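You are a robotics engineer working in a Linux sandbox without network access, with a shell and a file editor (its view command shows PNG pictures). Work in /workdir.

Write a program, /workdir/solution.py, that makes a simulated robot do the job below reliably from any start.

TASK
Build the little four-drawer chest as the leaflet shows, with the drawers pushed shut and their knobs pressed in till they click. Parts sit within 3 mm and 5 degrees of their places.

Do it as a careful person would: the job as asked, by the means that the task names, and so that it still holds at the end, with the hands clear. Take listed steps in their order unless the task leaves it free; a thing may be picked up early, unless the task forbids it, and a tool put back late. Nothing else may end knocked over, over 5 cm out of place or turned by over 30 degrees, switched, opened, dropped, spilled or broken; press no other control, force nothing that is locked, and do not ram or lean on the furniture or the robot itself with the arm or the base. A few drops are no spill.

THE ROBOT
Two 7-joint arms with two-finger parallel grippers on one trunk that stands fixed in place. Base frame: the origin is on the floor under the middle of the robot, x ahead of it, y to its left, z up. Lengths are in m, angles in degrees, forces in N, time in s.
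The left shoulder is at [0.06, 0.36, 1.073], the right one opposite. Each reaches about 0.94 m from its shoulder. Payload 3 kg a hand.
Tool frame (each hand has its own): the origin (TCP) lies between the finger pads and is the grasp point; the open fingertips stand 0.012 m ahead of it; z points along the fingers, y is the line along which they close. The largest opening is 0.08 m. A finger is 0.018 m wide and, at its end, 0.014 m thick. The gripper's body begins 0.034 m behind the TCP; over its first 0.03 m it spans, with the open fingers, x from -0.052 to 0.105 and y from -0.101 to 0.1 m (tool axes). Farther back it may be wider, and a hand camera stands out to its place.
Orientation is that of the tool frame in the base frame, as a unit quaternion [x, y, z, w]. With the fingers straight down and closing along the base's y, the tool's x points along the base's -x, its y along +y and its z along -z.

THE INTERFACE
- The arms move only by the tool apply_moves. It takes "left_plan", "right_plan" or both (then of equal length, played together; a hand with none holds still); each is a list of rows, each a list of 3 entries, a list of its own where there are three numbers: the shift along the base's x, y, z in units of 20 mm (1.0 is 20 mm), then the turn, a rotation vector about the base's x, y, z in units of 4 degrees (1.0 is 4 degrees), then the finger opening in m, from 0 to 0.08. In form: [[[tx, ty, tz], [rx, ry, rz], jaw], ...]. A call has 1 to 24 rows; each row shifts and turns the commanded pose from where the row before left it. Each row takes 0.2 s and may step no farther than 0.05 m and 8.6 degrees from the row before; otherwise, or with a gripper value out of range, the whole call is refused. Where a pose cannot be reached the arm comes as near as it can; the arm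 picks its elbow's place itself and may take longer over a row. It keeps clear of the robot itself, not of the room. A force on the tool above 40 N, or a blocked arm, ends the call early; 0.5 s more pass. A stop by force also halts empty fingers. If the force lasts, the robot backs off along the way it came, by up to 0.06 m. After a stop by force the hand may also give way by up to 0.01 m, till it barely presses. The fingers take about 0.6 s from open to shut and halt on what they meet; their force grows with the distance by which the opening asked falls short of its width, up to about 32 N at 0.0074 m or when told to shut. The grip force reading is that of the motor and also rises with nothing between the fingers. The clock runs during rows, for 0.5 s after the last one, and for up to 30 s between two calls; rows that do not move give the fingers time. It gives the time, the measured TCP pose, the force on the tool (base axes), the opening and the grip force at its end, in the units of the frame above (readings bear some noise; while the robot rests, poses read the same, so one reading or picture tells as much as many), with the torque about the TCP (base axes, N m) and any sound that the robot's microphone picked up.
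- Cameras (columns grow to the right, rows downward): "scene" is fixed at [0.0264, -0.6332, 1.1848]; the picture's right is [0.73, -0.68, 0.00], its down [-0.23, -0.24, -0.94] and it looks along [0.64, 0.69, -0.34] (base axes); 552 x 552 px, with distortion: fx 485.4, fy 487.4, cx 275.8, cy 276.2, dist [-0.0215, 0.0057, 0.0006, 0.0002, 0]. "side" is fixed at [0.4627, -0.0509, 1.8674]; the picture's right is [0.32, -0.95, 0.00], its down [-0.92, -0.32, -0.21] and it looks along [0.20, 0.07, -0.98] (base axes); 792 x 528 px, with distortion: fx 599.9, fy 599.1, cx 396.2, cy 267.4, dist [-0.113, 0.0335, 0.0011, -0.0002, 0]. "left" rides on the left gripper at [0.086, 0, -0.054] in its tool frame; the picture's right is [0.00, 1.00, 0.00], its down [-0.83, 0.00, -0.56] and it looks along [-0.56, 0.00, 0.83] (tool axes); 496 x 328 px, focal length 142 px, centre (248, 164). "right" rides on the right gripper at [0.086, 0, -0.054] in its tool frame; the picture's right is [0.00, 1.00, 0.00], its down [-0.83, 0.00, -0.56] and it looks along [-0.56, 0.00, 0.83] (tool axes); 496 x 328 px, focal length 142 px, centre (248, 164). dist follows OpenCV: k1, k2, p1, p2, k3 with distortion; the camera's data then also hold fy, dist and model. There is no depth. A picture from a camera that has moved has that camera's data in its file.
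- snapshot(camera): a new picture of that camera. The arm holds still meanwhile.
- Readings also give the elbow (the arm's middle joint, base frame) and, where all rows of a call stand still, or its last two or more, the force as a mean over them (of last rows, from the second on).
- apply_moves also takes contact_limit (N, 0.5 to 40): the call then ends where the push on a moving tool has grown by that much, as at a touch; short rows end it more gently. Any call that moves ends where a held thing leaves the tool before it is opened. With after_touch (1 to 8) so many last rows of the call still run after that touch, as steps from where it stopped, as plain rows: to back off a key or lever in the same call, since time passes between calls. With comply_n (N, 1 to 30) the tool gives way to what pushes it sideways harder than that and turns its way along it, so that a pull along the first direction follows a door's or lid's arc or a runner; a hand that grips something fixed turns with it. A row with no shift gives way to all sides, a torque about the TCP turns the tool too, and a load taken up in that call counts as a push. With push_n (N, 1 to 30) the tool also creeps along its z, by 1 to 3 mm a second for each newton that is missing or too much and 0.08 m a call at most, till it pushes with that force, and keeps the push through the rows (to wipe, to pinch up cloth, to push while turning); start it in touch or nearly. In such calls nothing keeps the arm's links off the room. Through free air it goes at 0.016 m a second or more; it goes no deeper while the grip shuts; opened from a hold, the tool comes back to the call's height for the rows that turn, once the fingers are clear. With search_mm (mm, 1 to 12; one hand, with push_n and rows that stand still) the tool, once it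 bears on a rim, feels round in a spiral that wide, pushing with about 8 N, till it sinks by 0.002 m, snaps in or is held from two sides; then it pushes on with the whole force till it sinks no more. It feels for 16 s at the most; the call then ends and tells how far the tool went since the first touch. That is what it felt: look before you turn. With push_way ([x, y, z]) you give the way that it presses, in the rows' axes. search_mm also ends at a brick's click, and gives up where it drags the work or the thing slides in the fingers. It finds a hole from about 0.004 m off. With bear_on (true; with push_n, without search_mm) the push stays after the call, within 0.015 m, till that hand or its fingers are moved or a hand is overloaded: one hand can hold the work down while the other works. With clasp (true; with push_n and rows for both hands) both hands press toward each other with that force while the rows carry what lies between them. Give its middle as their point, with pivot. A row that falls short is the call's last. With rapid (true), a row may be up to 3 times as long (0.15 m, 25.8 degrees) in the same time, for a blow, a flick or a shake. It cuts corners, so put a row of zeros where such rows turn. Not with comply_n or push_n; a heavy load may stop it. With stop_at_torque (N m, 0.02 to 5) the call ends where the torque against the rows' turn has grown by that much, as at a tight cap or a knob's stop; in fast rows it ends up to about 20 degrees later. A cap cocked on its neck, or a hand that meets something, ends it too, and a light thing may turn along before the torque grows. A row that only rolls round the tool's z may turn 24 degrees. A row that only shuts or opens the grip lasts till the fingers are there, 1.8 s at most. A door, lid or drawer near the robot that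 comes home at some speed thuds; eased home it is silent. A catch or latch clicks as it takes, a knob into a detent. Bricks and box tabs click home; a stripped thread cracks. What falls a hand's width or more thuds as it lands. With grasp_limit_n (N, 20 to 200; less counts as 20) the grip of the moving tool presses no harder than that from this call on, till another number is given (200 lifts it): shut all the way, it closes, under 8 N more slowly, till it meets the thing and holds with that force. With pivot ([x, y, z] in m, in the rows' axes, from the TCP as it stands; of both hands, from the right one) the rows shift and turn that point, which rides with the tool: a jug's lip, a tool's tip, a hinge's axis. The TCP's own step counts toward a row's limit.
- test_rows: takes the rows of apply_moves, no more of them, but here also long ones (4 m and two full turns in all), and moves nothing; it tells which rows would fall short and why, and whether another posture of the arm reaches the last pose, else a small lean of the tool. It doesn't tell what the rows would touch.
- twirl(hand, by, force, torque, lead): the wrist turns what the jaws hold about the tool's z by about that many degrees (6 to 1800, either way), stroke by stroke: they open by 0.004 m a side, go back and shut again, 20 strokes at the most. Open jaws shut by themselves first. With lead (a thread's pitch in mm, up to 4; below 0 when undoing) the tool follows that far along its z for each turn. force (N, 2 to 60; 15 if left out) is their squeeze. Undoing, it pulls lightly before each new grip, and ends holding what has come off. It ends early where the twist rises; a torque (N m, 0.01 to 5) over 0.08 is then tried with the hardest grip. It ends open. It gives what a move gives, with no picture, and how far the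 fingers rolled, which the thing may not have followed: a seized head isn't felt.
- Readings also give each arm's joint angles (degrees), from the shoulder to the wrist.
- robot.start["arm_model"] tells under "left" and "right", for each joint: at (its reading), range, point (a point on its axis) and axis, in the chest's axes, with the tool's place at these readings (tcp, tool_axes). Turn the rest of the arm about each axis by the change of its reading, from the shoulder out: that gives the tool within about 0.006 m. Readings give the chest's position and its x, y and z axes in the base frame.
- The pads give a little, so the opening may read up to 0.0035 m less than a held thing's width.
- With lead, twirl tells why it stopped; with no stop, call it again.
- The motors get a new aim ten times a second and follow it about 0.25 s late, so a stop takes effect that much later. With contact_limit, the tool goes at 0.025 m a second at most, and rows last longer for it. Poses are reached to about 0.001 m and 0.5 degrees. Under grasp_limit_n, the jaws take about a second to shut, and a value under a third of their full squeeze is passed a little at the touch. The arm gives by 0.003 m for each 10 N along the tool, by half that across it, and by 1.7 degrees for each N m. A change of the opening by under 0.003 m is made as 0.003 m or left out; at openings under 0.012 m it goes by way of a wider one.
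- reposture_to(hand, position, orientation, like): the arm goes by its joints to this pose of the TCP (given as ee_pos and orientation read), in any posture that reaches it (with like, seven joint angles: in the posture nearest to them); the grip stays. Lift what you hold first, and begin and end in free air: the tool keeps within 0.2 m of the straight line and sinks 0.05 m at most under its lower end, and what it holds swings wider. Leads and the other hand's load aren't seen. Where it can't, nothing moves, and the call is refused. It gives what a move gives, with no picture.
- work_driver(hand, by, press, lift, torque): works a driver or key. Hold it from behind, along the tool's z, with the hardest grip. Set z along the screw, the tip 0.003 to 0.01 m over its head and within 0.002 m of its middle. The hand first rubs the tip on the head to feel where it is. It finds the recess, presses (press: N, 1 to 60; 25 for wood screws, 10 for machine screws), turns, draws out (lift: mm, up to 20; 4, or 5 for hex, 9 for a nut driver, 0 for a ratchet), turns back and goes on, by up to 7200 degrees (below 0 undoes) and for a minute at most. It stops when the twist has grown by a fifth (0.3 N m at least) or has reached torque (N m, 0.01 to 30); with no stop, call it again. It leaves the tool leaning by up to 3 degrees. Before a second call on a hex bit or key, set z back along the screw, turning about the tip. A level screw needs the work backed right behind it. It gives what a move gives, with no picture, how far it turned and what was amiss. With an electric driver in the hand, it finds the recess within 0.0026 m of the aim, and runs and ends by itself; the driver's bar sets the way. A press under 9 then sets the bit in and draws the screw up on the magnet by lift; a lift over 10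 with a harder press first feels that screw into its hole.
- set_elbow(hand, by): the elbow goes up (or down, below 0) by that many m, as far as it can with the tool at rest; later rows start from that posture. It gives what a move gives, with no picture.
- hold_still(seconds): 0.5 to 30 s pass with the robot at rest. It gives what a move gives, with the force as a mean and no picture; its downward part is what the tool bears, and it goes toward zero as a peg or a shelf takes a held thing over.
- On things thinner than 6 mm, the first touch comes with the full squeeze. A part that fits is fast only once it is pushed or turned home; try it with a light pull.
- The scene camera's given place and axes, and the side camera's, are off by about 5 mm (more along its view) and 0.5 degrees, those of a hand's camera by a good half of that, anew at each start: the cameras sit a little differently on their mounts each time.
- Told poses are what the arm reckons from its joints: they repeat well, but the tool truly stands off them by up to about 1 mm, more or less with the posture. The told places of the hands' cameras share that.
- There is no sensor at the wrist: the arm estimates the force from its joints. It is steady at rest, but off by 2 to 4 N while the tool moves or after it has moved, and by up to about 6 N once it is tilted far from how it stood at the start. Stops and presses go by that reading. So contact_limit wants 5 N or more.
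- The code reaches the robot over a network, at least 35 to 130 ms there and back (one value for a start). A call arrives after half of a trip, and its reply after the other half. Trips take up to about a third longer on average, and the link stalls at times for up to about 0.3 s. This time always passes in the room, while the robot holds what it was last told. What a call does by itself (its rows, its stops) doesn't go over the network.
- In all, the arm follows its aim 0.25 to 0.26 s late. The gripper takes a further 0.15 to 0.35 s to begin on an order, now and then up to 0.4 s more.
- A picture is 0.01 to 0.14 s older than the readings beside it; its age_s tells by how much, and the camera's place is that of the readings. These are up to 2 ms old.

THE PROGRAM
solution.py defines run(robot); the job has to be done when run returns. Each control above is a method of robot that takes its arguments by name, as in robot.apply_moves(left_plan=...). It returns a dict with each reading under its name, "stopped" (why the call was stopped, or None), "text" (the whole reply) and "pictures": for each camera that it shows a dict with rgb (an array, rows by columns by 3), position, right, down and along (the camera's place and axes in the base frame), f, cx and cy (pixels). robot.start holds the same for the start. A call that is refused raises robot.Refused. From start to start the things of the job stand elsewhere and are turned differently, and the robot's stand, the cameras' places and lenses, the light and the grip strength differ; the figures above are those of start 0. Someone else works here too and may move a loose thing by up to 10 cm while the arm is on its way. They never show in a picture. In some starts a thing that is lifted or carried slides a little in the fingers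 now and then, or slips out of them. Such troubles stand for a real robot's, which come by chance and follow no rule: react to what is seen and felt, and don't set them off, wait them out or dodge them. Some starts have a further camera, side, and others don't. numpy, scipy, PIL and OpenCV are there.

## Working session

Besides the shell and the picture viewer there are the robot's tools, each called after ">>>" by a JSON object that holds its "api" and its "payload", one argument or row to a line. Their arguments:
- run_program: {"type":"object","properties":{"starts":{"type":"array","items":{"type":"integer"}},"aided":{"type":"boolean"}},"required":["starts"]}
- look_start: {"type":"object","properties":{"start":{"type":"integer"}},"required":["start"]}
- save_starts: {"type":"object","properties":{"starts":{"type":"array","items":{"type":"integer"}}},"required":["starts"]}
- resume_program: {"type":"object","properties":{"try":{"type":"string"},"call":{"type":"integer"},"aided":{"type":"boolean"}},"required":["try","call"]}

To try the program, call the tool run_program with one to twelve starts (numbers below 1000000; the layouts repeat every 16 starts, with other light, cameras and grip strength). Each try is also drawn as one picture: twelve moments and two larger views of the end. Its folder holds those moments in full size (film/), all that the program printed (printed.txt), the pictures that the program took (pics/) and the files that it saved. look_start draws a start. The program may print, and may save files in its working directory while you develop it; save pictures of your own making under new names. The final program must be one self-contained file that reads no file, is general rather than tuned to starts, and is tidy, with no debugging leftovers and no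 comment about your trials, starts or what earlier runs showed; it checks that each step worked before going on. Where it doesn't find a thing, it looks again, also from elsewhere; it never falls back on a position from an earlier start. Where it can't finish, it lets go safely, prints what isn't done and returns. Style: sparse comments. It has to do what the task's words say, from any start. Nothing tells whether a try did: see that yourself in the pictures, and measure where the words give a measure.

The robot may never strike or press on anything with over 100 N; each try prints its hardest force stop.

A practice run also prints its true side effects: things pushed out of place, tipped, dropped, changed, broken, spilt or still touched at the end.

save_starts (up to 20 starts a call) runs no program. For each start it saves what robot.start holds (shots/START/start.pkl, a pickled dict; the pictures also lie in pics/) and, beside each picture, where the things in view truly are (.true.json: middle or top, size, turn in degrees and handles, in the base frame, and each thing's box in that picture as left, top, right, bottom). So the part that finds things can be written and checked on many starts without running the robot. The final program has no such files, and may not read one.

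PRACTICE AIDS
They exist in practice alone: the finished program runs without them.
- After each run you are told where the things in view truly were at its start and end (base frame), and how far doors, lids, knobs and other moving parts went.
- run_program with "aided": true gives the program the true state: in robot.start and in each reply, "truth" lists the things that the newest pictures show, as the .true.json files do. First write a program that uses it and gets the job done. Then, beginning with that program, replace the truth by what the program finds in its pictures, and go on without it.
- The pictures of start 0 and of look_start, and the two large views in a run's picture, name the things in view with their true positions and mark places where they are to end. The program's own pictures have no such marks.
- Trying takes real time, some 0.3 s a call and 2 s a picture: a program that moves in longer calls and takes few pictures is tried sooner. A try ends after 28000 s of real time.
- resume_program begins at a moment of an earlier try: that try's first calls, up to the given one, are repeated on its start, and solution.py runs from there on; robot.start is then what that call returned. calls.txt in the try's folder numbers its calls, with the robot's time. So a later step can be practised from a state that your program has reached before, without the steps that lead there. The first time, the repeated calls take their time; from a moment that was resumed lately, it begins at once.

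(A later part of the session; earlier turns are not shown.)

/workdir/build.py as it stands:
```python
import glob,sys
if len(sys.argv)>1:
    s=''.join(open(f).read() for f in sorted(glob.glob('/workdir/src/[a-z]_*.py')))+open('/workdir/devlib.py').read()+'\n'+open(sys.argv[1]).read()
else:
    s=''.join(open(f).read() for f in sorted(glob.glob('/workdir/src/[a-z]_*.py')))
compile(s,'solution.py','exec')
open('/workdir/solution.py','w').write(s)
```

```bash
cd /workdir; export OMP_NUM_THREADS=1; rm -rf src_051; cp -r src src_051; python3 build.py x0.py
```

```text
(no output)
```

>>> {"api": "run_program", "payload": {
  "starts": [66,67,68,69,70,72],
  "aided": true
}}

```text
start 66: the program ran to its end; ended at 961 s after 731 calls; force stops 0; side effects: none; picture: runs/051_start66/film.png
truly, at the start (base frame, m): chest plinth middle [0.829, 0.03, 0.751], turned 175.0 degrees; left side panel middle [0.638, 0.412, 0.801], turned -90.0 degrees; right side panel middle [0.638, 0.288, 0.801], turned -90.0 degrees; middle panel middle [0.635, 0.35, 0.801], turned -90.0 degrees; back panel middle [0.65, 0.21, 0.797], turned 0.0 degrees; dowel middle [0.656, 0.157, 0.755], turned 144.0 degrees; dowel middle [0.676, 0.13, 0.755], turned 128.0 degrees; chest top middle [0.815, 0.331, 0.768], turned 74.0 degrees; small drawer middle [0.782, -0.121, 0.771], turned -90.0 degrees; small drawer middle [0.782, -0.194, 0.771], turned -90.0 degrees; small drawer middle [0.782, -0.267, 0.771], turned -90.0 degrees; small drawer middle [0.782, -0.34, 0.771], turned -90.0 degrees; drawer knob middle [0.656, -0.12, 0.758], turned -90.0 degrees; drawer knob middle [0.656, -0.193, 0.758], turned -90.0 degrees; drawer knob middle [0.656, -0.266, 0.758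], turned -90.0 degrees; drawer knob middle [0.656, -0.339, 0.758], turned -90.0 degrees
truly, at the end (base frame, m): chest plinth middle [0.687, 0.067, 0.751], turned -91.0 degrees; left side panel middle [0.691, 0.131, 0.806], turned -91.0 degrees; right side panel middle [0.688, 0.002, 0.806], turned -91.0 degrees; middle panel middle [0.683, 0.066, 0.806], turned -91.0 degrees; back panel middle [0.734, 0.066, 0.81], turned -91.0 degrees; dowel middle [0.685, 0.0, 0.859], turned -37.0 degrees; dowel middle [0.688, 0.134, 0.859], turned -53.0 degrees; chest top middle [0.686, 0.067, 0.877], turned 89.0 degrees; small drawer middle [0.683, 0.033, 0.835], turned -91.0 degrees; small drawer middle [0.685, 0.1, 0.784], turned -91.0 degrees; small drawer middle [0.683, 0.033, 0.784], turned -91.0 degrees; small drawer middle [0.685, 0.101, 0.835], turned -91.0 degrees; drawer knob middle [0.632, 0.101, 0.784], turned -91.0 degrees; drawer knob middle [0.631, 0.033, 0.784], turned -91.0 degrees; drawer knob middle [0.631, 0.034, 0.835], turned -91.0 degrees; drawer knob middle [0.632, 0.102, 0.835], turned -91.0 degrees
_be16 ey65 g_p192 pan233 pan260 pan291 pan320 dow368 dow421 trouble: the top slipped out of the fingers
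top492 dra540 548 dra583 590 dra625 632 dra721 730 kno756 kno780 kno806 kno942

start 67: the program ran to its end; ended at 1615 s after 1431 calls; force stops 0; side effects: none; picture: runs/051_start67/film.png
truly, at the start (base frame, m): chest plinth middle [0.875, 0.051, 0.751], turned -179.0 degrees; left side panel middle [0.688, 0.412, 0.801], turned -90.0 degrees; right side panel middle [0.688, 0.288, 0.801], turned -90.0 degrees; middle panel middle [0.685, 0.35, 0.801], turned -90.0 degrees; back panel middle [0.7, 0.21, 0.797], turned 0.0 degrees; dowel middle [0.785, 0.235, 0.764], turned 38.0 degrees; dowel middle [0.724, 0.146, 0.755], turned 115.0 degrees; chest top middle [0.833, 0.362, 0.768], turned 88.0 degrees; small drawer middle [0.832, -0.121, 0.771], turned -90.0 degrees; small drawer middle [0.832, -0.194, 0.771], turned -90.0 degrees; small drawer middle [0.832, -0.267, 0.771], turned -90.0 degrees; small drawer middle [0.832, -0.34, 0.771], turned -90.0 degrees; drawer knob middle [0.706, -0.12, 0.758], turned -90.0 degrees; drawer knob middle [0.706, -0.193, 0.758], turned -90.0 degrees; drawer knob middle [0.706, -0.266, 0.758], turned -90.0 degrees; drawer knob middle [0.706, -0.339, 0.758], turned -90.0 degrees
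truly, at the end (base frame, m): chest plinth middle [0.73, 0.064, 0.751], turned -90.0 degrees; left side panel middle [0.734, 0.128, 0.806], turned -90.0 degrees; right side panel middle [0.733, 0.0, 0.806], turned -91.0 degrees; middle panel middle [0.727, 0.065, 0.806], turned -90.0 degrees; back panel middle [0.778, 0.063, 0.81], turned -90.0 degrees; dowel middle [0.731, 0.131, 0.859], turned 11.0 degrees; dowel middle [0.718, 0.164, 0.744], turned 97.0 degrees; chest top middle [0.833, 0.362, 0.768], turned 88.0 degrees; small drawer middle [0.832, -0.121, 0.771], turned -90.0 degrees; small drawer middle [0.832, -0.194, 0.771], turned -90.0 degrees; small drawer middle [0.832, -0.267, 0.771], turned -90.0 degrees; small drawer middle [0.832, -0.34, 0.771], turned -90.0 degrees; drawer knob middle [0.706, -0.12, 0.758], turned -90.0 degrees; drawer knob middle [0.706, -0.193, 0.758], turned -90.0 degrees; drawer knob middle [0.706, -0.266, 0.758], turned -90.0 degrees; drawer knob middle [0.706, -0.339, 0.758], turned -90.0 degrees
_be16 ey70 g_p196 pan237 pan268 pan300 pan330 trouble: the dowel is not in its seat
trouble: the dowel was not found
trouble: the dowel was not found
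trouble: the dowel was not found
dow1012 trouble: the dowel is not where it was
trouble: the dowel was not found
trouble: the dowel was not found
trouble: the dowel was not found
trouble: the dowel was not found
Not finished: the dowel was not found - not fitted: dowel, top, drawer, drawer, drawer, drawer, knob, knob, knob, knob

start 68: the program ran to its end; ended at 869 s after 835 calls; force stops 0; side effects: none; picture: runs/051_start68/film.png
truly, at the start (base frame, m): chest plinth middle [0.758, -0.007, 0.751], turned 84.0 degrees; left side panel middle [0.634, 0.356, 0.801], turned -89.0 degrees; right side panel middle [0.635, 0.232, 0.801], turned -89.0 degrees; middle panel middle [0.632, 0.294, 0.801], turned -89.0 degrees; back panel middle [0.648, 0.154, 0.797], turned 1.0 degrees; dowel middle [0.642, 0.033, 0.755], turned -110.0 degrees; dowel middle [0.752, 0.129, 0.764], turned -27.0 degrees; chest top middle [0.796, 0.301, 0.768], turned -89.0 degrees; small drawer middle [0.782, -0.171, 0.771], turned -90.0 degrees; small drawer middle [0.782, -0.244, 0.771], turned -90.0 degrees; small drawer middle [0.782, -0.317, 0.771], turned -90.0 degrees; small drawer middle [0.782, -0.39, 0.771], turned -90.0 degrees; drawer knob middle [0.656, -0.17, 0.758], turned -90.0 degrees; drawer knob middle [0.656, -0.243, 0.758], turned -90.0 degrees; drawer knob middle [0.656, -0.316, 0.758], turned -90.0 degrees; drawer knob middle [0.656, -0.389, 0.758], turned -90.0 degrees
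truly, at the end (base frame, m): chest plinth middle [0.676, 0.019, 0.751], turned -87.0 degrees; left side panel middle [0.675, 0.083, 0.806], turned -86.0 degrees; right side panel middle [0.683, -0.045, 0.806], turned -87.0 degrees; middle panel middle [0.672, 0.019, 0.806], turned -86.0 degrees; back panel middle [0.723, 0.021, 0.81], turned -86.0 degrees; dowel middle [0.682, 0.087, 0.862], turned 94.0 degrees; dowel middle [0.752, 0.129, 0.764], turned -27.0 degrees; chest top middle [0.796, 0.301, 0.768], turned -89.0 degrees; small drawer middle [0.782, -0.171, 0.771], turned -90.0 degrees; small drawer middle [0.782, -0.244, 0.771], turned -90.0 degrees; small drawer middle [0.782, -0.317, 0.771], turned -90.0 degrees; small drawer middle [0.782, -0.39, 0.771], turned -90.0 degrees; drawer knob middle [0.656, -0.17, 0.758], turned -90.0 degrees; drawer knob middle [0.656, -0.243, 0.758], turned -90.0 degrees; drawer knob middle [0.656, -0.316, 0.758], turned -90.0 degrees; drawer knob middle [0.656, -0.389, 0.758], turned -90.0 degrees
_be14 ey63 g_p151 pan191 pan220 pan252 pan280 trouble: the dowel is not in its seat
trouble: the dowel was not found
trouble: the dowel was not found
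trouble: the dowel was not found
trouble: the dowel was not found
Not finished: the dowel was not found - not fitted: dowel, dowel, top, drawer, drawer, drawer, drawer, knob, knob, knob, knob

start 69: the program ran to its end; ended at 1154 s after 940 calls; force stops 0; side effects: none; picture: runs/051_start69/film.png
truly, at the start (base frame, m): chest plinth middle [0.808, 0.084, 0.751], turned 84.0 degrees; left side panel middle [0.627, 0.455, 0.801], turned -92.0 degrees; right side panel middle [0.623, 0.331, 0.801], turned -92.0 degrees; middle panel middle [0.622, 0.393, 0.801], turned -92.0 degrees; back panel middle [0.632, 0.252, 0.797], turned -2.0 degrees; dowel middle [0.626, 0.1, 0.755], turned -5.0 degrees; dowel middle [0.638, 0.125, 0.755], turned -8.0 degrees; chest top middle [0.824, 0.4, 0.768], turned 60.0 degrees; small drawer middle [0.782, -0.071, 0.771], turned -90.0 degrees; small drawer middle [0.782, -0.144, 0.771], turned -90.0 degrees; small drawer middle [0.782, -0.217, 0.771], turned -90.0 degrees; small drawer middle [0.782, -0.29, 0.771], turned -90.0 degrees; drawer knob middle [0.656, -0.07, 0.758], turned -90.0 degrees; drawer knob middle [0.656, -0.143, 0.758], turned -90.0 degrees; drawer knob middle [0.656, -0.216, 0.758], turned -90.0 degrees; drawer knob middle [0.656, -0.289, 0.758], turned -90.0 degrees
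truly, at the end (base frame, m): chest plinth middle [0.679, 0.11, 0.751], turned -90.0 degrees; left side panel middle [0.682, 0.175, 0.806], turned -90.0 degrees; right side panel middle [0.682, 0.046, 0.806], turned -90.0 degrees; middle panel middle [0.676, 0.111, 0.806], turned -90.0 degrees; back panel middle [0.726, 0.11, 0.81], turned -90.0 degrees; dowel middle [0.679, 0.177, 0.859], turned 169.0 degrees; dowel middle [0.681, 0.042, 0.862], turned 91.0 degrees; chest top middle [0.824, 0.4, 0.768], turned 60.0 degrees; small drawer middle [0.782, -0.071, 0.771], turned -90.0 degrees; small drawer middle [0.782, -0.144, 0.771], turned -90.0 degrees; small drawer middle [0.782, -0.217, 0.771], turned -90.0 degrees; small drawer middle [0.782, -0.29, 0.771], turned -90.0 degrees; drawer knob middle [0.656, -0.07, 0.758], turned -90.0 degrees; drawer knob middle [0.656, -0.143, 0.758], turned -90.0 degrees; drawer knob middle [0.656, -0.216, 0.758], turned -90.0 degrees; drawer knob middle [0.656, -0.289, 0.758], turned -90.0 degrees
_be16 ey72 g_p205 pan239 pan274 pan308 pan338 dow464 trouble: the dowel is not in its seat
trouble: the dowel was not found
trouble: the dowel was not found
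trouble: the dowel was not found
trouble: the dowel was not found
Not finished: the dowel was not found - not fitted: dowel, top, drawer, drawer, drawer, drawer, knob, knob, knob, knob

start 70: the program ran to its end; ended at 743 s after 551 calls; force stops 0; side effects: none; picture: runs/051_start70/film.png
truly, at the start (base frame, m): chest plinth middle [0.777, 0.035, 0.751], turned -88.0 degrees; left side panel middle [0.638, 0.412, 0.801], turned -90.0 degrees; right side panel middle [0.638, 0.288, 0.801], turned -90.0 degrees; middle panel middle [0.635, 0.35, 0.801], turned -90.0 degrees; back panel middle [0.65, 0.21, 0.797], turned 0.0 degrees; dowel middle [0.822, 0.157, 0.755], turned 92.0 degrees; dowel middle [0.741, 0.236, 0.764], turned -79.0 degrees; chest top middle [0.824, 0.368, 0.768], turned -4.0 degrees; small drawer middle [0.777, -0.12, 0.771], turned -88.0 degrees; small drawer middle [0.779, -0.193, 0.771], turned -88.0 degrees; small drawer middle [0.781, -0.266, 0.771], turned -88.0 degrees; small drawer middle [0.783, -0.339, 0.771], turned -88.0 degrees; drawer knob middle [0.651, -0.123, 0.758], turned -88.0 degrees; drawer knob middle [0.653, -0.196, 0.758], turned -88.0 degrees; drawer knob middle [0.655, -0.269, 0.758], turned -88.0 degrees; drawer knob middle [0.657, -0.342, 0.758], turned -88.0 degrees
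truly, at the end (base frame, m): chest plinth middle [0.676, 0.069, 0.751], turned -91.0 degrees; left side panel middle [0.68, 0.133, 0.806], turned -91.0 degrees; right side panel middle [0.678, 0.005, 0.806], turned -91.0 degrees; middle panel middle [0.672, 0.069, 0.806], turned -91.0 degrees; back panel middle [0.723, 0.068, 0.81], turned -91.0 degrees; dowel middle [0.674, 0.002, 0.859], turned 32.0 degrees; dowel middle [0.677, 0.136, 0.859], turned -106.0 degrees; chest top middle [0.675, 0.069, 0.877], turned 89.0 degrees; small drawer middle [0.777, -0.12, 0.771], turned -88.0 degrees; small drawer middle [0.771, -0.196, 0.771], turned -89.0 degrees; small drawer middle [0.781, -0.266, 0.771], turned -88.0 degrees; small drawer middle [0.774, -0.339, 0.771], turned -89.0 degrees; drawer knob middle [0.651, -0.123, 0.758], turned -88.0 degrees; drawer knob middle [0.653, -0.196, 0.758], turned -88.0 degrees; drawer knob middle [0.655, -0.269, 0.758], turned -88.0 degrees; drawer knob middle [0.657, -0.342, 0.758], turned -88.0 degrees
_be16 ey70 g_p121 pan154 pan184 pan215 pan246 dow307 dow356 top384 trouble: the drawer has been moved
trouble: the drawer has been moved
trouble: the fingers met something on their way to the drawer
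trouble: no way to take a drawer
trouble: no way to take a drawer
trouble: no way to take a drawer
trouble: no way to take a drawer
Not finished: no way to take a drawer - not fitted: drawer, drawer, drawer, drawer, knob, knob, knob, knob

start 72: the program ran to its end; ended at 851 s after 631 calls; force stops 0; side effects: none; picture: runs/051_start72/film.png
truly, at the start (base frame, m): chest plinth middle [0.821, 0.041, 0.751], turned -98.0 degrees; left side panel middle [0.666, 0.411, 0.801], turned -87.0 degrees; right side panel middle [0.673, 0.287, 0.801], turned -87.0 degrees; middle panel middle [0.666, 0.349, 0.801], turned -87.0 degrees; back panel middle [0.689, 0.21, 0.797], turned 3.0 degrees; dowel middle [0.771, 0.176, 0.764], turned -115.0 degrees; dowel middle [0.691, 0.069, 0.755], turned -103.0 degrees; chest top middle [0.843, 0.35, 0.768], turned -11.0 degrees; small drawer middle [0.818, -0.12, 0.771], turned -89.0 degrees; small drawer middle [0.819, -0.193, 0.771], turned -89.0 degrees; small drawer middle [0.82, -0.266, 0.771], turned -89.0 degrees; small drawer middle [0.821, -0.339, 0.771], turned -89.0 degrees; drawer knob middle [0.692, -0.121, 0.758], turned -89.0 degrees; drawer knob middle [0.693, -0.194, 0.758], turned -89.0 degrees; drawer knob middle [0.694, -0.267, 0.758], turned -89.0 degrees; drawer knob middle [0.695, -0.34, 0.758], turned -89.0 degrees
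truly, at the end (base frame, m): chest plinth middle [0.738, 0.065, 0.751], turned -89.0 degrees; left side panel middle [0.74, 0.129, 0.806], turned -89.0 degrees; right side panel middle [0.741, 0.0, 0.806], turned -89.0 degrees; middle panel middle [0.734, 0.065, 0.806], turned -89.0 degrees; back panel middle [0.785, 0.065, 0.81], turned -89.0 degrees; dowel middle [0.738, -0.003, 0.859], turned -22.0 degrees; dowel middle [0.737, 0.131, 0.859], turned 80.0 degrees; chest top middle [0.737, 0.064, 0.877], turned -89.0 degrees; small drawer middle [0.735, 0.098, 0.835], turned -89.0 degrees; small drawer middle [0.735, 0.031, 0.835], turned -89.0 degrees; small drawer middle [0.735, 0.098, 0.784], turned -89.0 degrees; small drawer middle [0.735, 0.032, 0.784], turned -89.0 degrees; drawer knob middle [0.682, 0.098, 0.784], turned -89.0 degrees; drawer knob middle [0.683, 0.031, 0.784], turned -89.0 degrees; drawer knob middle [0.682, 0.098, 0.835], turned -89.0 degrees; drawer knob middle [0.683, 0.031, 0.835], turned -89.0 degrees
_be15 ey66 g_p158 pan189 pan224 pan256 pan285 dow366 dow441 top467 trouble: the drawer has been moved
dra520 528 dra562 570 dra664 671 dra705 712 kno737 kno764 kno793 kno830
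```

```bash
cd /workdir; for r in 67 68; do python3 tv.py 051_start$r 0 2000 | grep -B34 -m1 "TROUBLE the dowel is not in" | cut -c1-140; echo; done
```

```text
366.9 l n3 {p: 9} [729.7 131.1 887.8] r[179.8 0 0.1] F[0.6 0.7 8.1] w072 
367.7 l n1 [728.4 131.4 888.2] r[179.9 0.2 0.1] F[1.4 0.3 0.8] w072 
368.6 l n1 {cl: 6} [725.9 131.6 890.4] r[179.8 0.2 0.1] F[1.6 0.4 -0.8] w072 
369.8 l n5 {cl: 6} [726 131.1 888.4] r[179.8 0.2 0.1] F[1.6 1 -0.1] w072 TOUCH3
371.0 l n3 {p: 9} [726.7 131.5 888] r[179.8 -0.1 0.1] F[1.1 1 9.5] w072 
371.8 l n1 [725.9 131.4 888.5] r[-179.9 0.1 0.1] F[3.2 0.7 2.6] w072 
372.6 l n1 {cl: 6} [726.9 129.9 890.1] r[-179.9 0.3 0.1] F[1.5 1.3 -0.6] w072 
373.8 l n5 {cl: 6} [727 129.8 887.7] r[-179.9 0.3 0.1] F[1.2 0.8 1.1] w072 TOUCH3
375.0 l n3 {p: 9} [727.5 129.5 887.5] r[-179.9 0.1 0.1] F[0.7 1 8] w072 
375.8 l n1 [727.1 129.8 887.5] r[-179.9 0.3 0.1] F[1.9 0.8 1.2] w072 
376.6 l n1 {cl: 6} [727.1 132.5 891.4] r[-179.9 0.3 0.1] F[1.5 -0.1 -0.2] w072 
377.8 l n5 {cl: 6} [726.9 132.8 887.8] r[-179.9 0.3 0.1] F[1.7 0.1 0.4] w072 TOUCH3
379.1 l n3 {p: 9} [727.7 132.1 887.4] r[-179.9 0.1 0.1] F[0.6 0.5 8.2] w072 
379.9 l n1 [727.2 132.9 887.5] r[-179.9 0.2 0.1] F[1.4 -0.1 0.3] w072 
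380.7 l n1 {cl: 6} [730.4 131.3 889.5] r[-179.9 0.2 0.1] F[0.4 0.1 -1.3] w072 
381.9 l n4 {cl: 6} [730.6 131.1 886.9] r[-179.9 0.2 0.1] F[0.2 0 0] w072 TOUCH3
383.1 l n3 {p: 9} [731.1 130.7 886.5] r[-179.9 -0 0.1] F[1.2 0.7 8.1] w072 
383.9 l n1 [730.6 131.1 886.7] r[-179.9 -0.1 0.2] F[1.8 0.3 1.8] w072 
384.9 l n2 {cl: 6} [723.5 131.2 888.2] r[-179.9 -0 0.2] F[0.7 0.8 -1] w072 
386.1 l n4 {cl: 6} [723.4 131.2 886.8] r[-179.9 -0 0.1] F[-0.1 0.8 -0.3] w072 TOUCH2
387.3 l n3 {p: 9} [724.4 130.8 886.4] r[-179.9 -0.2 0.1] F[-1.1 1.5 8.1] w072 
388.1 l n1 [723.4 131.1 886.2] r[-179.9 -0.1 0.1] F[1.2 0.8 1.3] w072 
389.2 l n2 {cl: 6} [731 131.2 888.3] r[-179.9 -0 0.1] F[-0.9 0.9 -1.3] w072 
390.4 l n4 {cl: 6} [731.7 131.9 885.8] r[-179.9 -0 0.1] F[-1.1 0.4 -0.1] w072 TOUCH3
391.6 l n3 {p: 9} [733 131.4 885.4] r[-179.9 -0.1 0.1] F[-0.9 1.1 8.5] w072 
392.4 l n1 [731.9 131.4 885.4] r[-179.9 -0.1 0.1] F[1 0.3 1.7] w072 
393.7 l n3 {cl: 6} [722.5 131.2 887.7] r[-179.9 -0 0.2] F[1.7 0.5 -1.8] w072 
394.8 l n4 {cl: 6} [722.7 131.2 885] r[-179.9 -0 0.1] F[1.2 1 -0.4] w072 TOUCH3
396.0 l n3 {p: 9} [723.2 130.9 884.6] r[180 -0.1 0.1] F[0.8 1 8.6] w072 
397.4 l n3 {cl: 12} [725.7 131.4 878.8] r[180 -0.1 0.2] F[0.2 1.3 -0.8] w072 TOUCH3
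398.7 l n3 {p: 12} [726.1 130.6 870.2] r[180 -0.1 0.2] F[-1.8 2.8 10.6] w072 
405.8 l n1 [726.6 130.3 913] r[180 -0.2 0.2] F[-0.3 1.3 -1.5] w000 
407.8 l n7 {cl: 6} [726.8 130.2 882.8] r[180 -0.2 0.2] F[0.3 0.8 1.5] w000 
409.4 l n5 {p: 12} [726.4 129.9 877.8] r[179.9 -0.3 0.1] F[-2.2 1.4 11.4] w000 
# TROUBLE the dowel is not in its seat

311.9 l n5 {cl: 6} [677.5 84.2 886.8] r[180 -0.1 1.6] F[-0.3 0.1 -1.2] w070 TOUCH3
313.1 l n3 {p: 9} [677.9 84.3 886.4] r[179.9 -0.2 1.5] F[-4.6 0 8.8] w070 
313.8 l n1 [677.9 84.5 886.4] r[179.9 -0.2 1.6] F[-1.1 0.2 1.1] w070 
314.6 l n1 {cl: 6} [679.4 86.1 888.3] r[179.9 -0.1 1.6] F[-1 -0.5 -2.2] w070 
315.6 l n4 {cl: 6} [679.7 85.4 887.4] r[180 -0.1 1.6] F[-0.8 -1.2 -1.8] w070 TOUCH2
316.8 l n3 {p: 9} [680.1 84.3 887.2] r[179.9 -0.5 1.6] F[-3.8 -0.7 10] w070 
317.5 l n1 [680.1 85 887.3] r[179.9 -0.3 1.6] F[-0.2 -1.2 1.6] w070 
318.3 l n1 {cl: 6} [675.1 85.3 888.1] r[180 -0.1 1.6] F[0.3 -0.2 -2.2] w070 
319.3 l n4 {cl: 6} [675.5 85.5 886.9] r[180 -0.1 1.6] F[0 0.5 -1.1] w070 TOUCH2
320.4 l n3 {p: 9} [676.4 84.8 886.6] r[179.9 -0.3 1.6] F[-1.4 0.8 9.2] w070 
321.2 l n1 [676.2 85.6 886.9] r[179.9 -0.2 1.6] F[0.7 0.3 0.6] w070 
321.9 l n1 {cl: 6} [677.1 83.9 887.5] r[180 0 1.6] F[-2 0.1 -2.3] w070 
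323.0 l n4 {cl: 6} [677 83.3 886.7] r[180 -0.1 1.6] F[-1.2 1 -0.9] w070 TOUCH2
324.1 l n3 {p: 9} [678.9 83.3 886.3] r[179.9 -0.3 1.6] F[-2.1 0.8 8.4] w073 
324.9 l n1 [677.4 83.4 886.5] r[180 -0.1 1.6] F[-0.4 0.1 -0.7] w073 
325.6 l n1 {cl: 6} [677.4 86.5 888.4] r[179.9 -0.1 1.6] F[-0.8 -0.7 -1.6] w073 
326.8 l n5 {cl: 6} [677.8 85.9 886.1] r[180 -0.1 1.6] F[-0.9 -0.5 -1.6] w073 TOUCH3
327.9 l n3 {p: 9} [679.7 86 885.5] r[179.8 -0.3 1.6] F[-1.3 -0.7 9.2] w073 
328.7 l n1 [678.4 86.4 886] r[179.8 -0.6 1.6] F[0.5 -1 0.9] w073 
329.5 l n1 {cl: 6} [679.9 85 886.6] r[179.9 -0.5 1.6] F[-1.4 -1.2 -2.6] w073 
330.6 l n4 {cl: 6} [681 85.5 884.9] r[179.8 -0.5 1.6] F[-1.7 -0.5 -2.4] w073 TOUCH3
331.7 l n3 {p: 9} [682.5 85.5 883.8] r[179.8 -0.7 1.6] F[0.2 -0.6 9.4] w073 
332.5 l n1 [681.6 85.1 884.3] r[180 -0.5 1.6] F[0.2 -0.9 1.3] w073 
333.4 l n2 {cl: 6} [674.1 85.7 885.6] r[-179.9 -0.5 1.6] F[2.5 -0.5 -0.3] w073 
334.5 l n4 {cl: 6} [674 85.6 885.2] r[-179.9 -0.2 1.6] F[-0.6 0.2 -0.3] w073 TOUCH3
335.7 l n3 {p: 9} [674.5 85.1 884.8] r[180 -0.5 1.6] F[0 0.6 9.5] w073 
336.4 l n1 [674 85.3 884.8] r[-179.9 -0.5 1.6] F[0.9 0.1 1.6] w073 
337.4 l n2 {cl: 6} [681.3 84.9 886.4] r[-179.9 -0.3 1.6] F[-2.3 0.2 -1.9] w073 
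338.6 l n4 {cl: 6} [682.7 84.9 883.1] r[-179.9 -0.3 1.6] F[-1.1 0.2 -2.1] w073 TOUCH3
339.8 l n3 {cl: 12} [682.6 85 879.9] r[-179.9 -0.3 1.6] F[0.9 0.6 -0.6] w073 TOUCH3
341.0 l n3 {p: 12} [683.4 84.4 879.2] r[180 -0.5 1.6] F[-1.1 1.4 12.7] w073 
347.6 l n1 [678.4 85 912.8] r[-180 0.1 1.6] F[0 -0.2 -1.5] w000 
349.5 l n7 {cl: 6} [678.1 84.9 880.8] r[-180 0.1 1.6] F[0.3 -0.3 -1.2] w000 
351.1 l n5 {p: 12} [678.4 83.8 877.8] r[179.8 -0.2 1.6] F[-3.4 -0.4 11.3] w000 
# TROUBLE the dowel is not in its seat
```

```bash
cd /workdir; for r in 67 68 69; do python3 tv.py 051_start$r 0 2000 | grep -B75 -m1 "TROUBLE the dowel is not in" | grep -E "^#|\{" | head -22 | cut -c1-140; echo; done; cat > g4.py <<'E'
"""dowel insertions: pecks per insertion, and errors"""
import glob,re,sys
for f in sorted(g for r in sys.argv[1:] for g in glob.glob('runs/%s*/trace.txt'%r)):
    for part in open(f).read().split('# # ')[1:]:
        if part.startswith('fit_dowel'):
            H=re.findall(r'held v\d+ dowel m(\S+) off \[(.*?)\].*TRUE\[(.*?)\]',part)
            print(f[5:16],'pecks',part.count("'push_n': 9"),'held',[(m,' '.join(t.split())) for m,o,t in H[-1:]],' '.join(H[-1][1].split()) if H else '')
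E
python3 g4.py 044 045 046 051
```

```text
#S v36 middle m0.90 [684.6 349.8 749.3] r[-89.8] T[0.4 0.2 -0.3]
#S v37 middle m0.79 [684.9 350 749.3] r[-89.7] T[0.1 0 -0.3]
275.7 l n8 {cl: 6} [684.7 349.4 839.2] r[179.9 -0.2 -179.8] F[-1.3 2.2 1.7] w320 
#H v38 middle m0.90 off [-0.3 1 0.1] r[-0.1] T[-0.1 0 -0.4]
#S v38 plinth m0.84 [730.1 63.7 740] r[-89.9] T[-0.1 0.3 0]
#H v39 middle m0.84 off [-0.3 1.2 -0.2] r[0.4 0 -0] T[0.2 -0.1 0.2]
#S v39 plinth m0.87 [729.9 63.8 740.1] r[-89.9] T[0.1 0.2 -0.1]
#H v40 middle m0.85 off [-0.3 1.3 -0.2] r[0.4 0 -0] T[-0.6 0.8 -0.2]
#S v40 plinth m0.86 [729.9 63.6 740.1] r[-89.9] T[0.1 0.4 -0.1]
291.9 l n3 {cl: 5} [725.5 68.6 852] r[-175.3 1.3 -179.7] F[1.1 2.1 -0.1] w120 TOUCH3
294.8 l n11 {p: 6} [724.2 64.8 843.8] r[180 -0.2 -179.9] F[0.1 0.5 0.4] w120 
296.0 l n3 {p: 12} [724.3 64.5 843.7] r[179.9 -0.2 -179.9] F[-1.5 1.2 10] w120 
#S v41 plinth m0.89 [727.9 64.2 739.7] r[-89.8] T[0.1 -0.2 0.3]
# # fit_panel
#S v42 back m0.80 [699 210.3 749.2] r[0.6] T[1 -0.3 0]
#S v43 back m0.78 [698.9 210 749.2] r[0.1] T[1.1 -0 0.1]
307.2 l n7 {cl: 6} [665.5 209.7 837.1] r[180 -0.1 -179.5] F[0.3 1 0.5] w220 
#H v44 back m0.99 off [1 0.3 -0.5] r[0 -0.6 -0] T[-0.3 0.8 -0.4]
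#S v44 plinth m0.93 [728.3 63.7 739.6] r[-89.6] T[-0.3 0.3 0.4]
#H v45 back m0.99 off [1 0.4 -0.5] r[0 -0.6 -0] T[0.5 0.1 0]
#S v45 plinth m0.92 [727.8 63.5 739.6] r[-89.6] T[0.2 0.5 0.4]
318.5 l n2 {cl: 6} [774.3 99.1 948.6] r[179.9 -0.6 90.5] F[1.4 0.4 0.7] w060 

#S v32 plinth m0.86 [681.9 13.7 738.8] r[-88.7] T[-0.9 -0.7 1.2]
212.1 l n3 {cl: 5} [688.3 -47.5 850.6] r[-174.9 1.1 -178.2] F[0.3 -0.4 -0.6] w119 TOUCH3
215.0 l n11 {p: 6} [685.9 -51.2 842.6] r[180 -0.1 -178.5] F[-0.8 0 3.9] w119 
216.2 l n3 {p: 12} [686.1 -51.6 842.6] r[179.9 -0.1 -178.5] F[-3.5 1.8 10.6] w119 
#S v33 plinth m0.89 [680.6 16 738.7] r[-88.8] T[-0.6 0 1.3]
# # fit_panel
#S v34 middle m0.91 [632.7 294.6 747.3] r[-89.4] T[-0.7 -0.6 1.7]
#S v35 middle m0.89 [631.9 294.5 747.2] r[-89.2] T[0.1 -0.5 1.8]
228.4 l n8 {cl: 6} [631.7 294.5 837.2] r[180 -0.1 -179.7] F[0.3 -0.9 -0.4] w318 
#H v36 middle m0.79 off [-0 0.3 0.3] r[0.3 0 -0] T[-1.2 -0.1 2]
#S v36 plinth m0.83 [680.7 15.9 738.6] r[-88.6] T[-0.7 0.1 1.4]
#H v37 middle m0.85 off [0 0.4 0.2] r[0.3 -0 -0] T[-1.1 -0.1 1.4]
#S v37 plinth m0.81 [680.8 15.7 738.8] r[-88.6] T[-0.8 0.3 1.2]
244.4 l n3 {cl: 5} [677.8 22.2 850.1] r[-175.1 1.1 -178.6] F[-0.2 -0.2 -0.6] w119 TOUCH3
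247.1 l n11 {p: 6} [675.5 17.3 842.1] r[180 -0.1 -178.2] F[-2.2 1.7 6] w119 
248.3 l n3 {p: 12} [675.5 17.2 842.1] r[180 -0.1 -178.2] F[-2.2 2.3 10.6] w119 
#S v38 plinth m0.83 [679.6 17.6 738.6] r[-88.6] T[-0.6 -0.6 1.4]
# # fit_panel
#S v39 back m0.86 [648.4 154.8 747.4] r[0.9] T[-0.4 -0.8 1.8]
#S v40 back m0.78 [648.5 154.7 747.3] r[0.8] T[-0.5 -0.7 1.9]
258.3 l n7 {cl: 6} [614.5 154.5 834.9] r[179.8 -0.2 -179.5] F[-0.4 0.5 -0.1] w220 
#H v41 back m1.00 off [-0.1 -0 0.3] r[0 0.3 -0] T[-0.2 0 1.3]

373.0 l n5 {cl: 6} [675.5 176.9 888.1] r[180 -0.1 0.6] F[-0.4 1.5 -0.1] w070 TOUCH3
374.3 l n3 {p: 9} [675.7 177 888.1] r[179.9 -0.3 0.6] F[-2.5 1.3 8.9] w070 
376.1 l n1 {cl: 6} [677.1 176.9 890.7] r[-179.9 -0 0.6] F[-0.8 1.8 -0.4] w070 
377.3 l n5 {cl: 6} [677.2 177 887.7] r[-179.9 -0 0.6] F[0.1 0.9 0.7] w070 TOUCH3
378.6 l n3 {p: 9} [677.6 176.5 887.6] r[-179.9 -0.3 0.6] F[0.4 1.2 7.9] w070 
380.4 l n1 {cl: 6} [673.1 177.5 889.6] r[179.9 0.2 0.5] F[0.4 1.7 0.5] w070 
381.5 l n5 {cl: 6} [673.5 177.2 887.5] r[179.9 0.2 0.5] F[0.8 1.9 1] w070 TOUCH3
382.8 l n3 {p: 9} [673.7 177 887.3] r[179.8 -0.1 0.5] F[1.4 2.1 7.7] w070 
384.4 l n1 {cl: 6} [674.5 176.6 890.7] r[179.8 -0.1 0.5] F[0.3 2.2 -0.4] w070 
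385.8 l n5 {cl: 6} [675.6 176.2 884.6] r[179.8 -0.1 0.5] F[0.4 0.6 -0.5] w070 TOUCH4
387.1 l n3 {p: 9} [676.1 175.7 883.1] r[179.9 -0.3 0.5] F[-1.1 1.8 9.5] w070 
388.5 l n3 {cl: 12} [676.4 176.3 876.2] r[179.9 -0.5 0.5] F[-0.1 0.7 1.6] w078 TOUCH3
389.8 l n3 {p: 12} [676.3 175.6 876.3] r[-179.9 -0.2 0.5] F[-1.3 1.5 12.1] w074 
398.9 l n7 {cl: 6} [675.9 177 895.1] r[-180 0.1 0.5] F[-2 0.2 1.9] w000 TOUCH6
400.5 l n5 {p: 12} [676.3 176.4 894.9] r[180 -0.1 0.3] F[-4.4 1.2 12.6] w000 
402.8 l n8 {p: 30, bear_on: True} [676.4 175.4 894.2] r[180 -0.5 0.3] F[-8.5 0.6 29.2] w000 
409.4 l hold_ n0 {seconds: 6} [676.6 175.3 893.3] r[180 -0.5 0.3] F[-8.5 0.6 28.8] w000 
416.1 l hold_ n0 {seconds: 6} [676.9 175.3 892.4] r[180 -0.5 0.3] F[-8.4 0.8 28.4] w000 
422.7 l hold_ n0 {seconds: 6} [677.4 175.8 891.4] r[180 -0.5 0.3] F[-9.2 0.8 29.1] w000 
429.3 l hold_ n0 {seconds: 6} [677.4 175.6 890.7] r[180 -0.6 0.3] F[-6.5 0.9 27.9] w000 
436.0 l hold_ n0 {seconds: 6} [678.1 175.3 890.1] r[180 -0.7 0.3] F[-7.5 0.9 29.6] w000 
442.6 l hold_ n0 {seconds: 6} [678.2 175.6 889.1] r[179.9 -0.8 0.3] F[-6.1 0.8 28.7] w000 

044_start37 pecks 0 held [('0.27', '-1.2 -0.8 0.1')] -0.7 0. 0.1
044_start37 pecks 2 held [('0.26', '0.7 -0.1 -0.1')] -0.4 0. 0.1
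044_start39 pecks 0 held [('0.96', '0.5 -0.7 -7.2')] -0.1 -0.2 -0.1
044_start39 pecks 1 held [('0.68', '1.9 -0.5 -6.3')] 0.4 -0.7 0.6
044_start46 pecks 0 held [('0.46', '0.4 1.4 -4.9')] 0.2 0.9 -0.5
044_start46 pecks 0 held [('0.34', '1.8 0.7 -4.1')] -0.3 0. -0.2
044_start65 pecks 2 held [('0.36', '1.5 -1. 0.7')] 0.2 0. 0.1
044_start65 pecks 0 held [('0.44', '-0.7 0.1 1.4')] 0.1 -0.6 -0.3
045_start48 pecks 1 held [('0.74', '-0.1 0.9 1.2')] -0.2 -0.1 0.
045_start48 pecks 0 held [('0.57', '-0.4 0.2 0.8')] -0.1 -0.5 0.6
045_start51 pecks 4 held [('0.79', '-0.5 -0.4 0.6')] -0.8 -0.3 0.
045_start51 pecks 0 held [('0.45', '-0.2 -0.2 2.2')] 0.3 -0. -0.1
045_start52 pecks 5 held [('0.52', '0.1 0.6 2.1')] 0. 0.2 0.
045_start52 pecks 0 held [('0.40', '-0.7 -0. 2.4')] -0. 0.2 -0.3
045_start62 pecks 2 held [('0.74', '-0.4 -0.9 1.2')] 0.3 -0.4 0.1
045_start62 pecks 3 held [('0.54', '-0.7 1.4 1.1')] -0.5 -0.4 0.3
046_start55 pecks 0 held [('0.63', '-0.2 -0.5 0.2')] -0.4 -0.2 -0.5
046_start55 pecks 0 held [('0.71', '0.7 -0.1 -0.1')] 0. 0.2 -0.3
046_start56 pecks 1 held [('0.71', '-0.3 -0.2 0.6')] 0.2 0.1 -0.2
046_start56 pecks 4 held [('1.00', '-0. 0.7 1.1')] 0.3 0.3 -0.4
046_start57 pecks 3 held [('0.77', '0.2 0.6 0.6')] 0. -0. 0.3
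046_start57 pecks 1 held [('0.82', '-0. 0.3 0.5')] 0.1 0.1 -0.5
046_start61 pecks 1 held [('0.12', '-0.3 -1. 1.7')] -0.6 0. 0.1
046_start61 pecks 1 held [('0.59', '-1. 0.1 1.7')] -0.4 -0.4 0.5
051_start66 pecks 0 held [('0.61', '-0.3 -0.7 1.3')] -1.2 -0.1 -0.3
051_start66 pecks 0 held [('0.69', '-0.1 -0.5 1.7')] -0.1 -0.4 0.2
051_start67 pecks 13 held [('0.93', '-0.1 0.5 -0.7')] -0.3 0.2 0.1
051_start67 pecks 0 held [] 
051_start68 pecks 7 held [('0.93', '-0.4 -0.6 1.6')] 0.1 0. 0.
051_start69 pecks 4 held [('0.87', '-1.1 0.1 1.1')] -0.8 0.1 -0.
051_start69 pecks 5 held [('0.29', '-0.8 0.2 3.6')] 3. -0.1 -0.6
051_start70 pecks 0 held [('1.00', '-0.8 0.4 -0.7')] -0.4 -0.1 0.1
051_start70 pecks 1 held [('0.94', '-0.4 0.3 -0.9')] -0.2 0.4 -0.
051_start72 pecks 0 held [('0.93', '-0.7 1.2 -0.4')] -0.2 -0.1 0.1
051_start72 pecks 1 held [('0.73', '-0.3 0.8 -0.3')] 0.1 0. 0.2
```

```bash
cd /workdir; python3 tv.py 051_start67 340 367 all | cut -c1-130; echo; python3 tv.py 051_start68 296 312 all | cut -c1-130;  echo; python3 tv.py 051_start69 470 560 | grep -B50 -m1 "TROUBLE the dowel is not in" | grep -v "n1 \[" | cut -c1-130
```

```text
340.2 l n13 [642 -110.5 792.4] r[179.8 -0.1 -100.3] F[0.1 1 -0.4] w250 
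343.7 l n14 [641.6 -110.9 792.3] r[179.8 -0 179.8] F[0.7 0.1 -0.9] w250 
#S v49 dowel m0.98 [641.3 -111.5 740.3] r[0] T[0.7 0.5 -0.3]
344.6 l n1 [641 -111.8 786.1] r[179.8 -0 179.9] F[1 0 0.5] w250 
346.0 l n4 {cl: 6} [640.8 -111.4 770.6] r[179.8 -0 179.9] F[0 1.1 0.3] w250 
347.2 l n1 [641.2 -111.7 771.4] r[179.8 -0 179.9] F[0 0.9 0.6] w070 
348.3 l n2 [641.2 -111.7 771.4] r[179.8 -0 179.9] F[0.1 1 0.9] w072 
349.9 l n5 [641 -111.5 782.3] r[179.8 -0 179.9] F[-0.1 0.9 -2.2] w072 
355.5 l n24 [697.7 48.7 906] r[179.7 -0.2 61.5] F[0.3 -0.1 -1] w072 
358.1 l n10 [727.2 130.4 906.5] r[179.9 -0.3 0.1] F[-0.8 -1 0] w072 
#H v50 dowel m0.63 off [0.1 0.2 -0.1] r[0] T[-0.2 1 -0.5]
#S v50 plinth m0.91 [727.8 63.7 739.7] r[-89.9] T[0.2 0.3 0.3]
359.2 l n1 [727 130.5 898.7] r[-179.7 0.1 0.2] F[0.2 0.4 -0.2] w072 
#H v51 dowel m0.51 off [0.1 0.3 -0.1] r[0] T[-0.4 0.9 0]
#S v51 plinth m0.94 [727.2 63.8 739.3] r[-89.8] T[0.8 0.2 0.7]
360.4 l n2 {cl: 6} [726.6 131 890.9] r[-179.7 0.1 0.1] F[0.2 0.3 1.1] w072 
361.6 l n5 {cl: 6} [727.2 130.5 888.7] r[-179.7 0.1 0.1] F[0.4 0.4 0.6] w072 TOUCH3
362.9 l n3 {p: 9} [727.7 130.2 888.3] r[-179.8 -0.2 0.2] F[0.4 0.6 8.1] w072 
363.7 l n1 [726.4 130.4 888.7] r[-179.8 -0.2 0.2] F[0.5 -0.1 0.6] w072 
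364.5 l n1 {cl: 6} [729 131.6 891.3] r[179.8 0.2 0.1] F[-0.4 0.7 -0.8] w072 
365.7 l n5 {cl: 6} [728.9 131.6 888.2] r[179.9 0.2 0.1] F[0.1 0.7 0.8] w072 TOUCH3
366.9 l n3 {p: 9} [729.7 131.1 887.8] r[179.8 0 0.1] F[0.6 0.7 8.1] w072 

296.6 l n1 [592.7 -162.7 769.4] r[-179.7 0.1 -179.8] F[-0.2 -0.7 0.1] w070 
297.6 l n2 [592.7 -162.7 769.4] r[-179.7 0.1 -179.8] F[-0.2 -0.7 0.2] w070 
299.1 l n5 [592.4 -162.5 781] r[-179.7 0.1 -179.8] F[-0.2 0.1 -3] w070 
304.6 l n24 [648.3 -0.5 905.5] r[-179.9 0.1 62.4] F[0.3 -0.9 -1.2] w070 
307.2 l n10 [678.5 83.9 905.1] r[-179.8 0.1 1.8] F[-0.2 -1.6 -1.1] w070 
307.9 l n1 [677.4 84.6 906.2] r[179.9 -0.1 1.6] F[0.3 -0.6 -1.4] w070 
#H v47 dowel m1.00 off [0.1 0 0] r[-0] T[0.1 -0.7 1.7]
#S v47 plinth m0.89 [679.8 18.2 738.4] r[-88.5] T[-0.8 -1.2 1.6]
309.7 l n5 [677.7 84.4 897.4] r[180 -0.1 1.6] F[0.4 -0.6 0] w070 
#H v48 dowel m0.93 off [0.1 0 0] r[-0] T[-0.4 -0.6 1.6]
#S v48 plinth m0.90 [679.9 18 738.2] r[-88.4] T[-0.9 -1 1.8]
310.8 l n2 {cl: 6} [677.6 84.4 890.7] r[180 -0.1 1.6] F[-0.4 -0.8 -0.9] w070 
311.9 l n5 {cl: 6} [677.5 84.2 886.8] r[180 -0.1 1.6] F[-0.3 0.1 -1.2] w070 TOUCH3

#S v56 dowel m0.96 [723.4 300.1 748] r[0] T[-0.4 -0.1 1]
484.6 l n4 {cl: 6} [723.7 300.8 779.5] r[-179.8 -0 -179.8] F[-1.8 1.4 1.8] w242 
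#H v57 dowel m0.71 off [-0.3 0 -0.6] r[0] T[-0.1 -0.3 1.1]
#S v57 plinth m0.87 [679.8 110.6 739.2] r[-89.9] T[-0.8 -0.6 0.8]
#H v58 dowel m0.71 off [-0.2 -0.1 -0.6] r[-0] T[-0.4 -0.3 1.3]
#S v58 plinth m0.88 [680.2 110.5 739.3] r[-89.7] T[-1.2 -0.5 0.7]
499.0 l n2 {cl: 6} [680.3 42.9 891.8] r[179.9 -0.1 -0.2] F[-0.2 1.8 1.2] w070 
500.2 l n5 {cl: 6} [680.3 42.6 888.3] r[179.9 -0 -0.2] F[0.2 1.8 1.5] w070 TOUCH3
501.4 l n3 {p: 9} [680.1 42.9 887.6] r[179.8 -0.1 -0.2] F[-2.4 1.2 8.5] w070 
503.1 l n1 {cl: 6} [681.5 42.7 889.8] r[179.9 -0 -0.2] F[-1.3 1 1.7] w070 
504.2 l n4 {cl: 6} [681.6 42.6 888.2] r[179.9 -0 -0.2] F[-0.8 1.2 0.6] w070 TOUCH2
505.5 l n3 {p: 9} [682.2 42.6 888.3] r[179.8 -0.2 -0.2] F[-2.7 1.6 9.5] w070 
507.2 l n1 {cl: 6} [678.7 43.7 891] r[179.9 -0 -0.1] F[-0.1 0.5 0.1] w070 
508.5 l n5 {cl: 6} [679.3 42.7 887.2] r[179.9 -0 -0.2] F[0.7 0.3 1.4] w070 TOUCH3
509.8 l n3 {p: 9} [679.7 42.5 886.9] r[179.8 -0.3 -0.2] F[1.8 0.8 7.6] w070 
511.5 l n1 {cl: 6} [679.9 41.9 889.8] r[179.9 -0 -0.2] F[-0.6 0.4 1.2] w070 
512.6 l n4 {cl: 6} [680.1 42.1 886.8] r[179.9 -0 -0.2] F[0.1 1.3 1.6] w070 TOUCH3
513.9 l n3 {p: 9} [680.5 41.8 886.3] r[179.8 -0.2 -0.2] F[-0.6 1.4 8.6] w070 
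515.6 l n1 {cl: 6} [679.9 44.3 889.6] r[179.9 -0.1 -0.2] F[-0.9 1.2 0.5] w070 
516.8 l n4 {cl: 6} [680.6 44 886.4] r[179.9 -0 -0.2] F[-0.8 0.1 0.7] w070 TOUCH3
518.0 l n3 {p: 9} [681.1 44.4 886.1] r[179.8 -0.2 -0.2] F[-0.6 0.5 9] w070 
519.8 l n1 {cl: 6} [682.8 43.1 888.8] r[179.9 -0 -0.2] F[-0.5 -0.2 0.8] w070 
521.0 l n4 {cl: 6} [682.9 43.2 885.3] r[179.9 -0 -0.2] F[0.2 -0.5 0.9] w070 TOUCH3
522.4 l n3 {cl: 12} [684 42.4 884.7] r[179.9 -0.1 -0.2] F[0.4 0.9 2.4] w070 TOUCH3
523.6 l n3 {p: 12} [684.5 42.4 884.3] r[179.7 -0.3 -0.1] F[1.6 0.9 9.4] w070 
#H v59 dowel m0.35 off [3 -0.1 -0.6] r[-0] T[-1.3 -0.5 4.2]
#S v59 plinth m0.83 [680 110.4 739.5] r[-89.9] T[-1 -0.4 0.5]
#H v60 dowel m0.62 off [2.9 -0.2 -0.6] r[-0] T[-1 -0.5 4]
#S v60 plinth m0.86 [680 110.8 739.3] r[-89.9] T[-1 -0.8 0.7]
#H v61 dowel m0.29 off [3 -0.1 -0.6] r[-0] T[-0.8 0.2 3.6]
#S v61 plinth m0.90 [679.9 110.4 739.3] r[-89.9] T[-0.9 -0.4 0.7]
528.1 l n2 {cl: 6} [683.4 42.8 891.5] r[-179.7 0.2 0.3] F[0 0.4 0.8] w070 
529.5 l n5 {cl: 6} [683.4 42.8 885.1] r[-179.7 0.2 0.3] F[-0.2 1 0.4] w070 TOUCH4
530.9 l n3 {cl: 12} [684.5 43 882.7] r[-179.5 0.2 0.3] F[0.4 0.4 0.3] w074 TOUCH3
532.2 l n3 {p: 12} [684.6 41.9 880] r[-179.8 0.1 0.3] F[0.3 0.9 10] w070 
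542.0 l n7 {cl: 6} [680 42.8 882.8] r[179.9 0 0.3] F[-0.9 0.4 1.2] w000 
543.6 l n5 {p: 12} [679.9 42.4 877.9] r[179.8 -0.2 0.3] F[-2.6 1.1 12.2] w000 
# TROUBLE the dowel is not in its seat
```

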